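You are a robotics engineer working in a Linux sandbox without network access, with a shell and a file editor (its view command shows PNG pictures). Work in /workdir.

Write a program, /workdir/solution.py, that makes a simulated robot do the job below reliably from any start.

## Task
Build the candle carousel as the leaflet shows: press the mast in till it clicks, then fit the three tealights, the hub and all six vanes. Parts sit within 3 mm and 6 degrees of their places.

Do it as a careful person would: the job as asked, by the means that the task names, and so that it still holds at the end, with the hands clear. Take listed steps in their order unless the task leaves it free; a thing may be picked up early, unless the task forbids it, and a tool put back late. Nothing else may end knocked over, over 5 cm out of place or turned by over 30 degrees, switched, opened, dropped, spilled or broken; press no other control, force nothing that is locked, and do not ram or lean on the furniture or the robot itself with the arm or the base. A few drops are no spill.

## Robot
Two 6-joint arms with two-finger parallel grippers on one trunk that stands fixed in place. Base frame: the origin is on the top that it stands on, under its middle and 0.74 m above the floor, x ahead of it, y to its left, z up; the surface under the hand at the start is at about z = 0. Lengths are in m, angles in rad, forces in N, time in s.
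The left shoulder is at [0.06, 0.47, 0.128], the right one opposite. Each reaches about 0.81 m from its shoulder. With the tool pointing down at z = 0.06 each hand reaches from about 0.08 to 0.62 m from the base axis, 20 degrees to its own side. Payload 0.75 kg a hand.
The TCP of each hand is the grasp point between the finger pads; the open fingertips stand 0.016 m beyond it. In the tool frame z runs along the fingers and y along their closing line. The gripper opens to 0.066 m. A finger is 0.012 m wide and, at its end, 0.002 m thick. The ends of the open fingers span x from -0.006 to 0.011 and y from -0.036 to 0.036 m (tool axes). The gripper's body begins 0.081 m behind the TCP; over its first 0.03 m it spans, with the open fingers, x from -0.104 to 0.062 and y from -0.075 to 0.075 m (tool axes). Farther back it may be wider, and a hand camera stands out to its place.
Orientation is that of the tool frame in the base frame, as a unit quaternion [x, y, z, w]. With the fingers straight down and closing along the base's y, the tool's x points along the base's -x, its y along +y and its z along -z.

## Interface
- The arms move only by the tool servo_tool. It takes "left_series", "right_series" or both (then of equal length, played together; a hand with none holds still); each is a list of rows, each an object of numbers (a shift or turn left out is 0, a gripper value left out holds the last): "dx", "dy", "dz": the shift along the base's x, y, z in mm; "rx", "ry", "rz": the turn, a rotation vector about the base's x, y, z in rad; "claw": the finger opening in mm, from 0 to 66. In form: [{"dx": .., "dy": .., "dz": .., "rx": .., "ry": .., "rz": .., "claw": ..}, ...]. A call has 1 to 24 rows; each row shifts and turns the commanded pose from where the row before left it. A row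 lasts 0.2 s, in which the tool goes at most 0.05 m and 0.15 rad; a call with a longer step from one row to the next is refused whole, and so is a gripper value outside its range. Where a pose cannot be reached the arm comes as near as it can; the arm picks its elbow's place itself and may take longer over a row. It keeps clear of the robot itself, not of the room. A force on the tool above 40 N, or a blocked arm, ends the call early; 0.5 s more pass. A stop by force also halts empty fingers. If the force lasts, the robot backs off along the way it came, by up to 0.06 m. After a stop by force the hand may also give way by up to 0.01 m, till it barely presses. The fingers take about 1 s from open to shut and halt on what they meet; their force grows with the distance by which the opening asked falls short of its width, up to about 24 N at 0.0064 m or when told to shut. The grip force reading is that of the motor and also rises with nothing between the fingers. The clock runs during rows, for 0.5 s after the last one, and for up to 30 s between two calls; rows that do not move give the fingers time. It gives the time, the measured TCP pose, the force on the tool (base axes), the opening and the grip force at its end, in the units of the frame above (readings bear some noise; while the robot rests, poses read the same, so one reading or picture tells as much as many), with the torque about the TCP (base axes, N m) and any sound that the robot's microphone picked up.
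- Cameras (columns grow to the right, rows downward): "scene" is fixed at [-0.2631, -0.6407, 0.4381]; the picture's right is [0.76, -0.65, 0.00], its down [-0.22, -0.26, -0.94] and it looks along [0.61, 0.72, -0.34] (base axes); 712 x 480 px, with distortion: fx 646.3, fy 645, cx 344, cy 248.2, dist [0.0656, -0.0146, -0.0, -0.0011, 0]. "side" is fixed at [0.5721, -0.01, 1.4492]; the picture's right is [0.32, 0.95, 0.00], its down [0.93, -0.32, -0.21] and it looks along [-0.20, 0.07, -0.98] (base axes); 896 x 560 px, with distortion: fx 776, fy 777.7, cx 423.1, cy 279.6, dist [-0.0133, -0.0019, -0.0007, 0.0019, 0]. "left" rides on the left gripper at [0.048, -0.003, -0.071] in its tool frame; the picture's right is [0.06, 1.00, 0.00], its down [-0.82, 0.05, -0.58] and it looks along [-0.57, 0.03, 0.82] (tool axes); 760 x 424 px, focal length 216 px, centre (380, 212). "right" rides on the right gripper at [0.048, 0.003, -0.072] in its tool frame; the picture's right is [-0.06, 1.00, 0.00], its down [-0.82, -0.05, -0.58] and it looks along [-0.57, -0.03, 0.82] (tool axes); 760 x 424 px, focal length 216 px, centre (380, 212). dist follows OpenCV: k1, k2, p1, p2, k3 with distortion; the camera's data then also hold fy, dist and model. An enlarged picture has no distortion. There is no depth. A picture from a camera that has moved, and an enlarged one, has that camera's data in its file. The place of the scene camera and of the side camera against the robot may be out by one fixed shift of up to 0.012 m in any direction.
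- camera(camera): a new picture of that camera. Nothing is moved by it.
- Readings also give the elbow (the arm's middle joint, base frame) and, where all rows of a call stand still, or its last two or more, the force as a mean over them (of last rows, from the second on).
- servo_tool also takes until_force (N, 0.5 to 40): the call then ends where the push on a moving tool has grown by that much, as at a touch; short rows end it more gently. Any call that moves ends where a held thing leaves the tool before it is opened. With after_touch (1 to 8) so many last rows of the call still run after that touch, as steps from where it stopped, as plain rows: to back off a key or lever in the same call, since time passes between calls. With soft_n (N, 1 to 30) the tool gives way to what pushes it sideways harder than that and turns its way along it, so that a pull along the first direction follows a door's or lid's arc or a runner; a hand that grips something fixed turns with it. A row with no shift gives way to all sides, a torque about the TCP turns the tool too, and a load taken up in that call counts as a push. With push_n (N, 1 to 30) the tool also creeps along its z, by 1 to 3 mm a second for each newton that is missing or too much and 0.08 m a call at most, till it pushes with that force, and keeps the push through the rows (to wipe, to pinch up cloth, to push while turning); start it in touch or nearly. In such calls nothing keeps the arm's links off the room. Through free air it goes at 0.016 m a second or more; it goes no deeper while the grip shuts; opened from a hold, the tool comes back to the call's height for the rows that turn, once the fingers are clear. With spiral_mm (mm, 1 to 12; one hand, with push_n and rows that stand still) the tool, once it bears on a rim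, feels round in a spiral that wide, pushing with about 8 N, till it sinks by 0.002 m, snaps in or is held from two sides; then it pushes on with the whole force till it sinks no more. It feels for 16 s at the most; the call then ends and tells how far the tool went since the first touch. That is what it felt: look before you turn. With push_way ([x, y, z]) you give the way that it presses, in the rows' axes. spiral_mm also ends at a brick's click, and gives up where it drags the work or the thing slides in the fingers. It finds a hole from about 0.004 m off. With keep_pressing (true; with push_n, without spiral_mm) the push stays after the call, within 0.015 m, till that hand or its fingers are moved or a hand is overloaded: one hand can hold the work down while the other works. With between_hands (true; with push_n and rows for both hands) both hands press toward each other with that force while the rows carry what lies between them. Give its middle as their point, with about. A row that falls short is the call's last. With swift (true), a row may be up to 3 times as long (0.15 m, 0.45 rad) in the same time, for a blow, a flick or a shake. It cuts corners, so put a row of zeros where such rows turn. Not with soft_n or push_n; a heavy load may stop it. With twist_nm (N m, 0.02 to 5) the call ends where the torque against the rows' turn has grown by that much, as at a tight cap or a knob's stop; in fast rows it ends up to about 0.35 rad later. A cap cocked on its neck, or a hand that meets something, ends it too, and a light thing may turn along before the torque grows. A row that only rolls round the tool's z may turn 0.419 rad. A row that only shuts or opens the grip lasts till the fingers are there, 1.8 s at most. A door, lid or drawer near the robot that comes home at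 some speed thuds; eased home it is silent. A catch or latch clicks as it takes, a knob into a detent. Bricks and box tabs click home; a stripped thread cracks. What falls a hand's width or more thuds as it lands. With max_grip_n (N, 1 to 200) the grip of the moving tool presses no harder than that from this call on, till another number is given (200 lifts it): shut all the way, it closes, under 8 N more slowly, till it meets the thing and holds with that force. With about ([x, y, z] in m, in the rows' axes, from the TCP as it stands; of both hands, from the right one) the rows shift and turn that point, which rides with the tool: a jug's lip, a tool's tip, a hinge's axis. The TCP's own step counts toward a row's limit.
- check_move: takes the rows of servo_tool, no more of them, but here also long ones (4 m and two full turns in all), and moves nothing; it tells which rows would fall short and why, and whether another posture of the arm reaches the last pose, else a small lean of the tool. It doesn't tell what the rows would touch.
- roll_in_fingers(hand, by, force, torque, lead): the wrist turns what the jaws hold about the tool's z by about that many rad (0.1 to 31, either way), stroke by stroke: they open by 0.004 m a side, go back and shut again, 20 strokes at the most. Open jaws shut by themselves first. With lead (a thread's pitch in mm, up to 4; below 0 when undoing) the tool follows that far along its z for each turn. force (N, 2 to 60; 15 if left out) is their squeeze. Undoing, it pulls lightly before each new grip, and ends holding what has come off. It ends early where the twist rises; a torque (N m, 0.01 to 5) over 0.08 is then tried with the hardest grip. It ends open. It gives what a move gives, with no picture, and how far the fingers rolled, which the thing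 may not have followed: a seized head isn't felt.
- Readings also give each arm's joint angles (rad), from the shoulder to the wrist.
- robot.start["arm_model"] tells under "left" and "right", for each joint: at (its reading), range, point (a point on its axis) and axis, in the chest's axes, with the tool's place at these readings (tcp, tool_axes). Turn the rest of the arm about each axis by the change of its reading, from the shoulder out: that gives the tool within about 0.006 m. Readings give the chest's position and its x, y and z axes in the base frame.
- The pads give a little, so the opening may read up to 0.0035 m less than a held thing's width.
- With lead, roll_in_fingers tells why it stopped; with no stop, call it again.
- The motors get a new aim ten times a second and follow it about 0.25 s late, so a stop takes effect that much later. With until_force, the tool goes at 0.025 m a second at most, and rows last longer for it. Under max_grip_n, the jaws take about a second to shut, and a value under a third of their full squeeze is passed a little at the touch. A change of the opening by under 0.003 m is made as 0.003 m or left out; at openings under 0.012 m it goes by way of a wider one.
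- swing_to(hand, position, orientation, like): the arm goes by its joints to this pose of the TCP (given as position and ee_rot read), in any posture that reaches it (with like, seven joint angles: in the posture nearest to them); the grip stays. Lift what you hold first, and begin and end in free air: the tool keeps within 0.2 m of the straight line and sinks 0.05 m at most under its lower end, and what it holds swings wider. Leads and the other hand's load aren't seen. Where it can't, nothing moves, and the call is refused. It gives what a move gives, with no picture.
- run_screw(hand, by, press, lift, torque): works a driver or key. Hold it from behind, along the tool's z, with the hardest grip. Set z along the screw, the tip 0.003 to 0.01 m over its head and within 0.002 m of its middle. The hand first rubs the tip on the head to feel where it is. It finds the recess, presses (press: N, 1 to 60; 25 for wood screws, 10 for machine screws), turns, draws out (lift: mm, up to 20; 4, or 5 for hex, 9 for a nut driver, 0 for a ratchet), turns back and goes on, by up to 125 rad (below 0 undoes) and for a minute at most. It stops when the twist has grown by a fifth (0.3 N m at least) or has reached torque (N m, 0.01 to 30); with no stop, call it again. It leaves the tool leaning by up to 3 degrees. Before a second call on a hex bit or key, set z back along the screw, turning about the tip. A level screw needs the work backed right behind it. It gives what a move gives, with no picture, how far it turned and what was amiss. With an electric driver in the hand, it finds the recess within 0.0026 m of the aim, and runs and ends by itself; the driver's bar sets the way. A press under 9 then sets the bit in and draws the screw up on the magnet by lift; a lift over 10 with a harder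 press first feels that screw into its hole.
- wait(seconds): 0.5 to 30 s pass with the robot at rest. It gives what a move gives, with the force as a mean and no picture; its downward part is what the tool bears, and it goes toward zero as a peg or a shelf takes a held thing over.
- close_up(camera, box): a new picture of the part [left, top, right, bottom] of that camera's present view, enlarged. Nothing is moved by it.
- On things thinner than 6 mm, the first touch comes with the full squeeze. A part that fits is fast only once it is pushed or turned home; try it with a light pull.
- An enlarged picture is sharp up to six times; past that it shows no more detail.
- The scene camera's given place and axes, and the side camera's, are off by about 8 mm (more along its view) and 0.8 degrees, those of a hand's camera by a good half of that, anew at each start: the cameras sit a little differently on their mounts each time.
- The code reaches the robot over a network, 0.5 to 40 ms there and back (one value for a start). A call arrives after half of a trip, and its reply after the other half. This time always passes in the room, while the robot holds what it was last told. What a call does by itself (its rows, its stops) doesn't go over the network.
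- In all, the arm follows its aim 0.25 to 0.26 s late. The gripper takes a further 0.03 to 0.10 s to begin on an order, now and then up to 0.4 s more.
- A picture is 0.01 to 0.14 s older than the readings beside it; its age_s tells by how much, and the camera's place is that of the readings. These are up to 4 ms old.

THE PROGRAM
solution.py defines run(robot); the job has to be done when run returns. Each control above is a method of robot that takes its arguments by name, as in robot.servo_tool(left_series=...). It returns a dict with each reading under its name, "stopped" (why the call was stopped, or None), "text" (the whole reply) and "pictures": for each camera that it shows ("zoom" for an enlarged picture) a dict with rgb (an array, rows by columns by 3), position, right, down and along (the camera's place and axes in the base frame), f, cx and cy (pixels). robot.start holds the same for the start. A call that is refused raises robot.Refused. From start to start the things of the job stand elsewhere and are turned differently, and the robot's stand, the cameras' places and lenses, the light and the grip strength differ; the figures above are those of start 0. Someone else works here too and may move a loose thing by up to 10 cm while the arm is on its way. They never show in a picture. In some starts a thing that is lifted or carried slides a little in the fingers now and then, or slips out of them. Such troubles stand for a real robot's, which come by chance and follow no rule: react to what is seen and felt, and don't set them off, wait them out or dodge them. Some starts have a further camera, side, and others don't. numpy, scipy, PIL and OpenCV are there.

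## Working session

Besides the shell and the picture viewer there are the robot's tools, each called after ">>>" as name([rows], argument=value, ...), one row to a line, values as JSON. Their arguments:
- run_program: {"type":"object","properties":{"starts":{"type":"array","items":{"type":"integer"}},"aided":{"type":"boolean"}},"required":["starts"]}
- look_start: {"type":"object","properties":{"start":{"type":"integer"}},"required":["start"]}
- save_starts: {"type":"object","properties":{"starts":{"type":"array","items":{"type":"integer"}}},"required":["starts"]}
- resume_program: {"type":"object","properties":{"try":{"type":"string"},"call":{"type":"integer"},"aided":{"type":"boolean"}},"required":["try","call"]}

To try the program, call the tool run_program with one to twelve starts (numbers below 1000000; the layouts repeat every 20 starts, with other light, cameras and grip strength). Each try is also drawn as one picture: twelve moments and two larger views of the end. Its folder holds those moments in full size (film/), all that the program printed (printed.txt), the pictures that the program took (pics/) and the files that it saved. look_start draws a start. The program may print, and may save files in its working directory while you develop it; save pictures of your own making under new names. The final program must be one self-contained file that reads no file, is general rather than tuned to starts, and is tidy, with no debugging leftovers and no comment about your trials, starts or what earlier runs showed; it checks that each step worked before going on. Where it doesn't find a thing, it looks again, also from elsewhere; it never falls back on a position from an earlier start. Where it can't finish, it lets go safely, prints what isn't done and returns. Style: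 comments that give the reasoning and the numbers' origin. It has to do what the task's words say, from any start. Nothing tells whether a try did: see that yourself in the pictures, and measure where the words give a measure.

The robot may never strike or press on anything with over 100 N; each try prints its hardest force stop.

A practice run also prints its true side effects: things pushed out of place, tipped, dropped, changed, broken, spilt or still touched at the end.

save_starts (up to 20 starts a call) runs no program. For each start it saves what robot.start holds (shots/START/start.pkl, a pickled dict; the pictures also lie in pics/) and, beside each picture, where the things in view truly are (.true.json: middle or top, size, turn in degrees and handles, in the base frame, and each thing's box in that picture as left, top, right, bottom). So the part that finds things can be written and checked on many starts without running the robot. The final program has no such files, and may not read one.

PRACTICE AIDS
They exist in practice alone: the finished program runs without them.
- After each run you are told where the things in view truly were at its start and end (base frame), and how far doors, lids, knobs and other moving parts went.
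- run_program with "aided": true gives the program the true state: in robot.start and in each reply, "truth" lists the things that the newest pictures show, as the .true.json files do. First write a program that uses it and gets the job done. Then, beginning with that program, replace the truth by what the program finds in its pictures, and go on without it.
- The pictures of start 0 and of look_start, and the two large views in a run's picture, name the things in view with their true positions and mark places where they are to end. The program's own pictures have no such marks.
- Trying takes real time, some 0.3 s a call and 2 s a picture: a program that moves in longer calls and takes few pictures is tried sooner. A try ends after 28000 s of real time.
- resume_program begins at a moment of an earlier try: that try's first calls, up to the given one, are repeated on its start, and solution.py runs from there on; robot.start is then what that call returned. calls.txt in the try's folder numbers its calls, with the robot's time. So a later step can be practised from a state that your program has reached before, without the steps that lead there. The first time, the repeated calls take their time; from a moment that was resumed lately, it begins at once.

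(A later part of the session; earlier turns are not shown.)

>>> run_program(starts=[202,203,204,205,206,207,208,216], aided=true)

```text
start 202: the program ran to its end; ended at 784 s after 505 calls; force stops 0; side effects: none; picture: runs/046_start202/film.png
truly, at the start (base frame, m): red heart tealight middle [0.093, 0.033, 0.012], turned -95.0 degrees; red heart tealight middle [0.033, 0.107, 0.012], turned -35.0 degrees; red heart tealight middle [0.204, 0.353, 0.021], turned -122.0 degrees; fan hub middle [0.347, 0.36, 0.026], turned 68.0 degrees; petal vane middle [0.236, -0.35, 0.018], turned -19.0 degrees; petal vane middle [0.434, 0.105, 0.019], turned 53.0 degrees; petal vane middle [0.436, -0.138, 0.019], turned -117.0 degrees; petal vane middle [0.284, -0.249, 0.023], turned 24.0 degrees; petal vane middle [0.393, -0.25, 0.022], turned 177.0 degrees; petal vane middle [0.388, -0.359, 0.023], turned 146.0 degrees; brass mast middle [0.393, 0.18, 0.088], turned -90.0 degrees; carousel base middle [0.313, 0.03, 0.019], turned -90.0 degrees; teal work board middle [0.323, 0.03, 0.014], turned -90.0 degrees; candle carousel leaflet middle [0.59, 0.03, 0.133], turned -90.0 degrees
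truly, at the end (base frame, m): red heart tealight middle [0.339, 0.072, 0.035], turned 151.0 degrees; red heart tealight middle [0.262, 0.03, 0.035], turned -90.0 degrees; red heart tealight middle [0.337, -0.014, 0.035], turned 28.0 degrees; fan hub middle [0.313, 0.03, 0.161], turned -48.0 degrees; petal vane middle [0.332, 0.089, 0.161], turned 72.0 degrees; petal vane middle [0.373, 0.043, 0.161], turned 12.0 degrees; petal vane middle [0.272, 0.076, 0.161], turned 132.0 degrees; petal vane middle [0.294, -0.028, 0.161], turned -108.0 degrees; petal vane middle [0.253, 0.018, 0.161], turned -168.0 degrees; petal vane middle [0.354, -0.015, 0.161], turned -48.0 degrees; brass mast middle [0.313, 0.03, 0.09], turned -33.0 degrees

start 203: the program ran to its end; ended at 707 s after 458 calls; force stops 0; side effects: none; picture: runs/046_start203/film.png
truly, at the start (base frame, m): red heart tealight middle [0.15, 0.007, 0.012], turned 154.0 degrees; red heart tealight middle [0.232, 0.376, 0.021], turned 94.0 degrees; red heart tealight middle [0.231, 0.086, 0.021], turned 177.0 degrees; fan hub middle [0.391, 0.353, 0.026], turned 135.0 degrees; petal vane middle [0.186, 0.153, 0.01], turned 77.0 degrees; petal vane middle [0.347, -0.116, 0.019], turned 81.0 degrees; petal vane middle [0.504, -0.011, 0.019], turned -104.0 degrees; petal vane middle [0.235, -0.368, 0.014], turned -161.0 degrees; petal vane middle [0.344, -0.326, 0.019], turned -108.0 degrees; petal vane middle [0.467, -0.297, 0.018], turned -151.0 degrees; brass mast middle [0.443, 0.18, 0.088], turned -90.0 degrees; carousel base middle [0.363, 0.03, 0.019], turned -90.0 degrees; teal work board middle [0.373, 0.03, 0.014], turned -90.0 degrees; candle carousel leaflet middle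 [0.642, 0.046, 0.133], turned -89.0 degrees
truly, at the end (base frame, m): red heart tealight middle [0.387, -0.014, 0.035], turned 30.0 degrees; red heart tealight middle [0.387, 0.074, 0.035], turned 151.0 degrees; red heart tealight middle [0.313, 0.031, 0.035], turned -90.0 degrees; fan hub middle [0.363, 0.03, 0.161], turned -22.0 degrees; petal vane middle [0.372, -0.031, 0.161], turned -82.0 degrees; petal vane middle [0.354, 0.091, 0.161], turned 98.0 degrees; petal vane middle [0.411, 0.068, 0.161], turned 38.0 degrees; petal vane middle [0.42, 0.007, 0.161], turned -22.0 degrees; petal vane middle [0.306, 0.052, 0.161], turned 158.0 degrees; petal vane middle [0.315, -0.008, 0.161], turned -142.0 degrees; brass mast middle [0.363, 0.03, 0.09], turned 143.0 degrees

start 204: the program ran to its end; ended at 637 s after 396 calls; force stops 0; side effects: none; picture: runs/046_start204/film.png
truly, at the start (base frame, m): red heart tealight middle [0.234, -0.03, 0.021], turned -115.0 degrees; red heart tealight middle [0.165, 0.166, 0.012], turned -52.0 degrees; red heart tealight middle [0.266, 0.356, 0.021], turned 12.0 degrees; fan hub middle [0.436, 0.206, 0.026], turned 144.0 degrees; petal vane middle [0.279, -0.211, 0.02], turned 86.0 degrees; petal vane middle [0.358, -0.195, 0.029], turned -90.0 degrees; petal vane middle [0.445, -0.177, 0.022], turned 143.0 degrees; petal vane middle [0.281, -0.352, 0.019], turned -17.0 degrees; petal vane middle [0.358, -0.32, 0.029], turned -90.0 degrees; petal vane middle [0.502, -0.337, 0.019], turned -58.0 degrees; brass mast middle [0.443, 0.13, 0.088], turned -90.0 degrees; carousel base middle [0.363, -0.02, 0.019], turned -90.0 degrees; teal work board middle [0.373, -0.02, 0.014], turned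 -90.0 degrees; candle carousel leaflet middle [0.643, -0.037, 0.133], turned -90.0 degrees
truly, at the end (base frame, m): red heart tealight middle [0.314, -0.019, 0.035], turned -93.0 degrees; red heart tealight middle [0.387, 0.025, 0.035], turned 149.0 degrees; red heart tealight middle [0.388, -0.062, 0.035], turned 31.0 degrees; fan hub middle [0.363, -0.019, 0.161], turned -150.0 degrees; petal vane middle [0.362, -0.081, 0.161], turned -90.0 degrees; petal vane middle [0.309, -0.05, 0.161], turned -150.0 degrees; petal vane middle [0.416, 0.011, 0.161], turned 30.0 degrees; petal vane middle [0.416, -0.051, 0.161], turned -30.0 degrees; petal vane middle [0.363, 0.042, 0.161], turned 90.0 degrees; petal vane middle [0.31, 0.011, 0.161], turned 150.0 degrees; brass mast middle [0.363, -0.02, 0.09], turned -85.0 degrees

start 205: the program ran to its end; ended at 785 s after 500 calls; force stops 0; side effects: none; picture: runs/046_start205/film.png
truly, at the start (base frame, m): red heart tealight middle [0.197, 0.272, 0.021], turned 55.0 degrees; red heart tealight middle [0.143, 0.183, 0.015], turned -53.0 degrees; red heart tealight middle [0.255, 0.344, 0.021], turned 113.0 degrees; fan hub middle [0.435, 0.229, 0.026], turned 116.0 degrees; petal vane middle [0.125, -0.002, 0.013], turned 146.0 degrees; petal vane middle [0.309, -0.192, 0.021], turned 143.0 degrees; petal vane middle [0.43, -0.174, 0.019], turned -134.0 degrees; petal vane middle [0.104, -0.239, 0.011], turned 64.0 degrees; petal vane middle [0.294, -0.416, 0.014], turned -160.0 degrees; petal vane middle [0.403, -0.328, 0.016], turned 17.0 degrees; brass mast middle [0.393, 0.13, 0.088], turned -90.0 degrees; carousel base middle [0.313, -0.02, 0.019], turned -90.0 degrees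; teal work board middle [0.323, -0.02, 0.014], turned -90.0 degrees; candle carousel leaflet middle [0.595, -0.033, 0.133], turned -89.0 degrees
truly, at the end (base frame, m): red heart tealight middle [0.338, 0.022, 0.035], turned 150.0 degrees; red heart tealight middle [0.262, -0.019, 0.035], turned -89.0 degrees; red heart tealight middle [0.34, -0.062, 0.035], turned 31.0 degrees; fan hub middle [0.313, -0.02, 0.161], turned -89.0 degrees; petal vane middle [0.314, -0.082, 0.161], turned -89.0 degrees; petal vane middle [0.367, -0.051, 0.161], turned -29.0 degrees; petal vane middle [0.26, 0.01, 0.161], turned 151.0 degrees; petal vane middle [0.312, 0.041, 0.161], turned 91.0 degrees; petal vane middle [0.26, -0.052, 0.161], turned -149.0 degrees; petal vane middle [0.366, 0.011, 0.161], turned 31.0 degrees; brass mast middle [0.313, -0.02, 0.09], turned -32.0 degrees

start 206: the program ran to its end; ended at 692 s after 436 calls; force stops 1, the hardest at 44 N; side effects: none; picture: runs/046_start206/film.png
truly, at the start (base frame, m): red heart tealight middle [0.312, 0.403, 0.021], turned -161.0 degrees; red heart tealight middle [0.113, 0.245, 0.012], turned 101.0 degrees; red heart tealight middle [0.227, 0.192, 0.021], turned -19.0 degrees; fan hub middle [0.375, 0.311, 0.026], turned -174.0 degrees; petal vane middle [0.203, 0.047, 0.008], turned -88.0 degrees; petal vane middle [0.358, -0.096, 0.029], turned -90.0 degrees; petal vane middle [0.543, -0.061, 0.017], turned -85.0 degrees; petal vane middle [0.225, -0.233, 0.018], turned -10.0 degrees; petal vane middle [0.409, -0.221, 0.023], turned -147.0 degrees; petal vane middle [0.544, -0.198, 0.01], turned -105.0 degrees; brass mast middle [0.443, 0.23, 0.088], turned -90.0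 degrees; carousel base middle [0.363, 0.08, 0.019], turned -90.0 degrees; teal work board middle [0.373, 0.08, 0.014], turned -90.0 degrees; candle carousel leaflet middle [0.645, 0.097, 0.133], turned -90.0 degrees
truly, at the end (base frame, m): red heart tealight middle [0.389, 0.039, 0.035], turned 30.0 degrees; red heart tealight middle [0.388, 0.122, 0.035], turned 150.0 degrees; red heart tealight middle [0.314, 0.079, 0.035], turned -91.0 degrees; fan hub middle [0.363, 0.08, 0.161], turned -21.0 degrees; petal vane middle [0.354, 0.141, 0.161], turned 99.0 degrees; petal vane middle [0.315, 0.042, 0.161], turned -141.0 degrees; petal vane middle [0.306, 0.103, 0.161], turned 159.0 degrees; petal vane middle [0.42, 0.057, 0.161], turned -21.0 degrees; petal vane middle [0.372, 0.019, 0.161], turned -81.0 degrees; petal vane middle [0.411, 0.118, 0.161], turned 39.0 degrees; brass mast middle [0.363, 0.08, 0.09], turned -117.0 degrees; carousel base middle [0.363, 0.08, 0.019], turned -90.0 degrees

start 207: the program ran to its end; ended at 718 s after 488 calls; force stops 0; side effects: none; picture: runs/046_start207/film.png
truly, at the start (base frame, m): red heart tealight middle [0.144, -0.078, 0.012], turned -174.0 degrees; red heart tealight middle [0.199, 0.052, 0.017], turned 73.0 degrees; red heart tealight middle [0.274, 0.324, 0.021], turned 37.0 degrees; fan hub middle [0.424, 0.323, 0.026], turned 48.0 degrees; petal vane middle [0.278, -0.197, 0.017], turned -23.0 degrees; petal vane middle [0.358, -0.195, 0.029], turned -90.0 degrees; petal vane middle [0.437, -0.148, 0.03], turned 25.0 degrees; petal vane middle [0.206, -0.297, 0.012], turned 1.0 degrees; petal vane middle [0.543, -0.357, 0.01], turned -117.0 degrees; petal vane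 middle [0.387, -0.326, 0.019], turned 161.0 degrees; brass mast middle [0.443, 0.13, 0.088], turned -90.0 degrees; carousel base middle [0.363, -0.02, 0.019], turned -90.0 degrees; teal work board middle [0.373, -0.02, 0.014], turned -90.0 degrees; candle carousel leaflet middle [0.649, -0.04, 0.133], turned -89.0 degrees
truly, at the end (base frame, m): red heart tealight middle [0.313, -0.019, 0.035], turned -89.0 degrees; red heart tealight middle [0.388, 0.025, 0.035], turned 150.0 degrees; red heart tealight middle [0.388, -0.062, 0.035], turned 30.0 degrees; fan hub middle [0.363, -0.019, 0.161], turned 37.0 degrees; petal vane middle [0.306, 0.004, 0.161], turned 157.0 degrees; petal vane middle [0.412, 0.018, 0.161], turned 37.0 degrees; petal vane middle [0.419, -0.043, 0.161], turned -23.0 degrees; petal vane middle [0.371, -0.08, 0.161], turned -83.0 degrees; petal vane middle [0.355, 0.042, 0.161], turned 97.0 degrees; petal vane middle [0.314, -0.057, 0.161], turned -143.0 degrees; brass mast middle [0.363, -0.019, 0.09], turned -85.0 degrees

start 208: the program ran to its end; ended at 761 s after 462 calls; force stops 0; side effects: none; picture: runs/046_start208/film.png
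truly, at the start (base frame, m): red heart tealight middle [0.312, 0.23, 0.021], turned 159.0 degrees; red heart tealight middle [0.207, 0.019, 0.019], turned 103.0 degrees; red heart tealight middle [0.22, 0.193, 0.021], turned -121.0 degrees; fan hub middle [0.37, 0.357, 0.026], turned 119.0 degrees; petal vane middle [0.191, -0.265, 0.007], turned -111.0 degrees; petal vane middle [0.358, -0.195, 0.029], turned -90.0 degrees; petal vane middle [0.434, -0.174, 0.03], turned 168.0 degrees; petal vane middle [0.191, -0.123, 0.014], turned 148.0 degrees; petal vane middle [0.506, -0.296, 0.018], turned 90.0 degrees; petal vane middle [0.417, -0.376, 0.018], turned -141.0 degrees; brass mast middle [0.443, 0.13, 0.088], turned -90.0 degrees; carousel base middle [0.363, -0.02, 0.019], turned -90.0 degrees; teal work board middle [0.373, -0.02, 0.014], turned -90.0 degrees; candle carousel leaflet middle [0.64, -0.02, 0.133], turned -90.0 degrees
truly, at the end (base frame, m): red heart tealight middle [0.388, 0.022, 0.035], turned 149.0 degrees; red heart tealight middle [0.314, -0.02, 0.035], turned -90.0 degrees; red heart tealight middle [0.388, -0.063, 0.035], turned 31.0 degrees; fan hub middle [0.363, -0.02, 0.161], turned -99.0 degrees; petal vane middle [0.353, -0.081, 0.161], turned -99.0 degrees; petal vane middle [0.305, -0.042, 0.161], turned -159.0 degrees; petal vane middle [0.315, 0.018, 0.161], turned 141.0 degrees; petal vane middle [0.411, -0.059, 0.161], turned -39.0 degrees; petal vane middle [0.42, 0.002, 0.161], turned 21.0 degrees; petal vane middle [0.372, 0.041, 0.161], turned 81.0 degrees; brass mast middle [0.363, -0.02, 0.09], turned -85.0 degrees

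start 216: the program ran to its end; ended at 709 s after 466 calls; force stops 0; side effects: none; picture: runs/046_start216/film.png
truly, at the start (base frame, m): red heart tealight middle [0.22, 0.023, 0.021], turned -108.0 degrees; red heart tealight middle [0.252, 0.453, 0.021], turned -26.0 degrees; red heart tealight middle [0.307, 0.231, 0.021], turned -178.0 degrees; fan hub middle [0.488, 0.31, 0.026], turned 12.0 degrees; petal vane middle [0.283, -0.102, 0.017], turned 3.0 degrees; petal vane middle [0.397, -0.069, 0.018], turned 107.0 degrees; petal vane middle [0.465, -0.07, 0.019], turned 87.0 degrees; petal vane middle [0.271, -0.198, 0.029], turned 144.0 degrees; petal vane middle [0.339, -0.323, 0.014], turned -104.0 degrees; petal vane middle [0.475, -0.194, 0.019], turned 120.0 degrees; brass mast middle [0.443, 0.23, 0.088], turned -90.0 degrees; carousel base middle [0.363, 0.08, 0.019], turned -90.0 degrees; teal work board middle [0.373, 0.08, 0.014], turned -90.0 degrees; candle carousel leaflet middle [0.644, -0.017, 0.133], turned -91.0 degrees
truly, at the end (base frame, m): red heart tealight middle [0.311, 0.083, 0.035], turned -91.0 degrees; red heart tealight middle [0.387, 0.039, 0.035], turned 31.0 degrees; red heart tealight middle [0.387, 0.124, 0.035], turned 150.0 degrees; fan hub middle [0.362, 0.081, 0.161], turned 92.0 degrees; petal vane middle [0.308, 0.11, 0.161], turned 152.0 degrees; petal vane middle [0.416, 0.053, 0.161], turned -28.0 degrees; petal vane middle [0.414, 0.114, 0.161], turned 32.0 degrees; petal vane middle [0.31, 0.049, 0.161], turned -148.0 degrees; petal vane middle [0.36, 0.143, 0.161], turned 92.0 degrees; petal vane middle [0.364, 0.02, 0.161], turned -88.0 degrees; brass mast middle [0.362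, 0.082, 0.09], turned 147.0 degrees; carousel base middle [0.362, 0.082, 0.019], turned -91.0 degrees; teal work board middle [0.373, 0.08, 0.014], turned -90.0 degrees
```

```bash
cd /workdir && for d in runs/046_*; do echo "== $d $(cat $d/printed.txt | tr '\n' ' ')"; grep -aE "FAULT|OPEN|TIPS|BASE MOVED|(Trouble|Lost|Error|Timeout): |cut short|TEXT" $d/log.txt | grep -av "heard: snap" | cut -c1-130 | uniq; done
```

```text
== runs/046_start202 
<run_path>.Lost: the tealight is not where it was
  80   138 FAULT deep
  88   150 OPEN tips gap 11.7 foot z 11.4 force [0.3, 0.7, 4.8]
  99   168 FAULT deep
 108   188 TIPS LOW
 109   189 OPEN tips gap 3.1 foot z 26.2 force [-4.6, 4.9, -0.3]
 119   207 FAULT deep
 129   219 OPEN tips gap 2.0 foot z 7.4 force [0.9, 0.8, 3.0]
 148   246 OPEN tips gap 3.1 foot z 22.2 force [-0.8, 0.4, 4.3]
 149   247 FAULT shove 178.73731871077277 0.0049261215238047325
 164   272 FAULT deep
 174   291 OPEN tips gap 6.4 foot z 8.6 force [-0.1, 0.6, 2.0]
 190   314 FAULT deep
 196   323 BASE MOVED [-0.09  0.23  0.    0.    0.   -2.04]
 222   350 OPEN tips gap 3.8 foot z 24.3 force [1.5, 1.7, 2.2]
<run_path>.Lost: the hub is not where it was
<run_path>.Trouble: the vane has shifted
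== runs/046_start203 
<run_path>.Lost: the tealight is not where it was
  86   128 FAULT deep
  99   150 OPEN tips gap 1.8 foot z 22.6 force [1.1, -1.7, 6.7]
 100   151 FAULT shove 142.1172846195976 0.0040259515612462845
 126   193 OPEN tips gap 2.7 foot z 23.0 force [-1.1, -0.6, 4.3]
 147   219 OPEN tips gap 2.7 foot z 23.0 force [-1.8, 0.6, 1.1]
== runs/046_start204 
  71   107 FAULT deep
  79   115 TIPS LOW
  80   116 OPEN tips gap 3.9 foot z 26.3 force [-1.9, -5.0, -0.6]
  90   133 FAULT deep
  99   148 TIPS LOW
 100   149 OPEN tips gap 1.7 foot z 25.1 force [-6.1, 6.8, -1.0]
 101   150 FAULT shove 70.83359750215429 0.009997687135429426
 124   186 OPEN tips gap 12.7 foot z 10.2 force [2.6, -4.9, -0.6]
 137   208 FAULT deep
 146   230 TIPS LOW
 147   231 OPEN tips gap 1.3 foot z 25.2 force [-4.5, -4.9, -1.1]
<run_path>.Lost: the vane is not where it was
== runs/046_start205 
  61    95 FAULT deep
  70   107 OPEN tips gap 3.0 foot z 9.9 force [0.4, -0.3, 7.0]
  80   120 FAULT deep
 100   139 OPEN tips gap 3.4 foot z 23.5 force [0.3, -1.5, 3.2]
<run_path>.Lost: the tealight is not where it was
 123   168 OPEN tips gap 3.7 foot z 23.1 force [0.8, -0.3, 3.3]
 135   190 FAULT deep
 143   198 OPEN tips gap 6.5 foot z 9.2 force [0.5, -0.7, 7.4]
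 157   225 FAULT deep
 169   238 OPEN tips gap 2.8 foot z 8.5 force [0.2, -0.2, 2.5]
 177   247 FAULT deep
 185   262 TIPS LOW
 186   263 OPEN tips gap 1.0 foot z 24.5 force [4.7, 5.6, -3.1]
 187   264 FAULT shove 0.05131078646681608 0.009135344861034135
<run_path>.Trouble: the fingers missed the vane
== runs/046_start206 
  44    77 TEXT stopped in row 12 (left hand): the held thing left the tool; the commanded pose is now the measured one
  44    77 cut short [] stopped in row 12 (left hand): the held thing left the tool; the commanded pose is now the measured one le
    raise Trouble("a move was cut short: %s" % (reply["stopped"] or "out of reach"))
<run_path>.Trouble: a move was cut short: stopped in row 12 (left hand): the held thing left the tool; the commanded pose is now t
 110   179 FAULT deep
 119   190 TIPS LOW
 120   192 OPEN tips gap 0.1 foot z 23.2 force [-0.4, -0.7, 6.5]
 135   212 FAULT deep
 155   235 TIPS LOW
 156   236 OPEN tips gap -0.3 foot z 25.5 force [-3.6, 3.7, 0.9]
 168   249 FAULT deep
 181   269 TIPS LOW
 182   270 OPEN tips gap 0.7 foot z 24.5 force [-7.2, 10.8, -0.9]
 183   271 FAULT shove 88.02999249279047 0.0041256731579496055
== runs/046_start207 
  77   113 TIPS LOW
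  78   114 OPEN tips gap 1.1 foot z 23.5 force [3.9, -4.1, -4.4]
  79   115 FAULT shove 136.70847088871355 0.004900955315495166
  92   139 FAULT deep
 101   150 OPEN tips gap 2.3 foot z 8.7 force [1.5, 1.6, 7.6]
 112   162 FAULT deep
 121   174 TIPS LOW
 122   175 OPEN tips gap -0.7 foot z 23.0 force [-3.8, -10.6, 0.4]
 135   194 FAULT deep
 146   213 OPEN tips gap 3.3 foot z 8.9 force [1.1, -0.9, 7.5]
 169   255 OPEN tips gap 3.5 foot z 23.1 force [-4.0, -5.5, 5.1]
<run_path>.Trouble: the tealight doesn't sit in its place
 195   295 FAULT deep
 207   306 TIPS LOW
 208   307 OPEN tips gap 0.7 foot z 23.6 force [6.7, -6.7, -2.2]
== runs/046_start208 
<run_path>.Lost: the tealight is not where it was
  71   114 FAULT deep
  81   130 TIPS LOW
  82   131 OPEN tips gap -0.2 foot z 23.4 force [3.6, -8.2, -2.1]
  83   132 FAULT shove 357.5091701728141 0.008276667312293677
  96   154 FAULT deep
 108   166 TIPS LOW
 109   167 OPEN tips gap 0.9 foot z 25.5 force [-5.9, 7.0, -0.6]
 120   185 FAULT deep
 129   204 OPEN tips gap 6.2 foot z 9.0 force [-0.9, 2.8, 4.8]
 142   225 FAULT deep
 151   246 TIPS LOW
 152   247 OPEN tips gap 1.1 foot z 22.6 force [0.2, 0.9, 1.8]
<run_path>.Trouble: a short straight move is out of reach
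== runs/046_start216 
  63   109 FAULT deep
  71   117 TIPS LOW
  72   119 OPEN tips gap 1.7 foot z 24.4 force [-3.4, 4.2, -0.8]
  73   120 FAULT shove 92.92245684364507 0.009797084245309926
<run_path>.Trouble: the tealight doesn't sit in its place
  86   137 FAULT deep
  92   142 BASE MOVED [-1.52  1.57  0.    0.    0.   -0.46]
  94   145 TIPS LOW
  95   146 OPEN tips gap 2.6 foot z 24.7 force [3.4, -5.7, -2.7]
 107   165 FAULT deep
 115   174 TIPS LOW
 116   175 OPEN tips gap 2.1 foot z 25.7 force [-7.5, 6.1, -0.3]
 135   204 OPEN tips gap 11.6 foot z 9.2 force [0.2, -1.7, 6.1]
 143   213 FAULT deep
 155   230 TIPS LOW
 156   231 OPEN tips gap 1.5 foot z 24.8 force [-4.9, 7.5, -1.5]
```

```bash
cd /workdir; ls; ls dev | head -100; wc -l src/*.py
```

```text
dev
pics
runs
shots
solution.py
src
start0
v
__pycache__
bench.py
build.py
cm_lab.pkl
dv.py
dv2.py
ed.py
errs.py
final_0525.py
final_0725.py
k0.py
k1.py
ld.py
lg.sh
lint.py
mk.sh
mock.py
off.py
pm.py
sheet.py
src_0725
st.py
stub.py
sv.py
t1.py
t10.py
t11.py
t12.py
t13.py
t14.py
t15.py
t16.py
t17.py
t18.py
t2.py
t20.py
t21.py
t22.py
t23.py
t24.py
t25.py
t26.py
t27.py
t28.py
t3.py
t30.py
t31.py
t32.py
t33.py
t34.py
t35.py
t36.py
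t37.py
t38.py
t39.py
t4.py
t40.py
t41.py
t43.py
t44.py
t45.py
t46.py
t47.py
t5.py
t50.py
t51.py
t52.py
t53.py
t54.py
t55.py
t6.py
t60.py
t61.py
t62.py
t63.py
t64.py
t65.py
t66.py
t67.py
t68.py
t69.py
t7.py
t70.py
t71.py
t72.py
t73.py
t74.py
t75.py
t76.py
t77.py
t78.py
t79.py
t8.py
t80.py
t9.py
t90.py
t91.py
tr.sh
vw.py
wd.py
   323 src/a_geom.py
   127 src/b_models.py
   262 src/c_vision.py
   124 src/d_kinematics.py
   226 src/e_arm.py
   244 src/f_scene.py
   274 src/g_finding.py
   240 src/h_cell.py
   380 src/i_grasps.py
   475 src/j_hands.py
   379 src/k_job.py
  3054 total
```

```bash
cd /workdir; grep -n "base_place\|note_base\|sight_base\|about_mast\|STANDING_DOUBT\|LEAST_GAP" -r src | head -50; ls runs | tail -12
```

```text
src/i_grasps.py:9:LEAST_GAP = 1.5 * MM    # about twice the error of a corrected move
src/i_grasps.py:171:            if gap_to_hand(inverse(mine.hold @ shift(z=-back)) @ theirs.hold, shape, fingers, 0.005) < 2.5 * LEAST_GAP:
src/i_grasps.py:193:            spin = scene.about_mast(reach.seat.spin)
src/i_grasps.py:205:            if gap > 2 * LEAST_GAP:
src/i_grasps.py:208:        least = 0.1 * MM if thing.hemmed_in and not reach.seat else LEAST_GAP
src/i_grasps.py:212:        reach.cost += LEAST_GAP / best + max(0.05 - link_gap, 0) / 0.05 + self.whim()
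src/i_grasps.py:360:        tools = np.array([self.scene.about_mast(spin) @ tool for spin in spins])
src/f_scene.py:40:        self.base_place = BASE_POSE
src/f_scene.py:69:        self.base.pose = self.base_place
src/f_scene.py:73:    def note_base(self):
src/f_scene.py:76:        if np.any(np.array(apart(seen, self.base_place)) > (1.5 * MM, 0.7 * DEG)):
src/f_scene.py:78:            self.base_place = seen
src/f_scene.py:80:    def about_mast(self, angle):
src/f_scene.py:81:        return self.base_place @ turn(Z, angle) @ inverse(self.base_place)
src/j_hands.py:6:STANDING_DOUBT = prior(np.array([1, 1, 0.5]) * MM, 0.2 * DEG)   # for the base and the mast in it
src/j_hands.py:157:    def sight_base(self, arm):
src/j_hands.py:159:        self.refit(scene.base, [self.close_look(arm, scene.base)], STANDING_DOUBT, ON_THE_TABLE, scene.assembled())
src/j_hands.py:160:        scene.note_base()
src/j_hands.py:169:        trial = [Thing(t.name, t.shape, self.scene.about_mast(spin) @ t.pose) for t in rotor]
src/j_hands.py:193:                    if not any(is_missing(view, scene.about_mast(trial) @ vane.pose, others) for vane in vanes)]
src/j_hands.py:327:            self.refit(support, [view], STANDING_DOUBT)
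src/j_hands.py:328:            scene.note_base()
src/j_hands.py:393:        if self.scene.floor_gap(apply(fingers.pose, fingers.shape.corners)).min() < LEAST_GAP:
src/j_hands.py:443:                self.sight_base(views[-1].arm)
043_start196
044_start196
045_start196
045_start199
046_start202
046_start203
046_start204
046_start205
046_start206
046_start207
046_start208
046_start216
```

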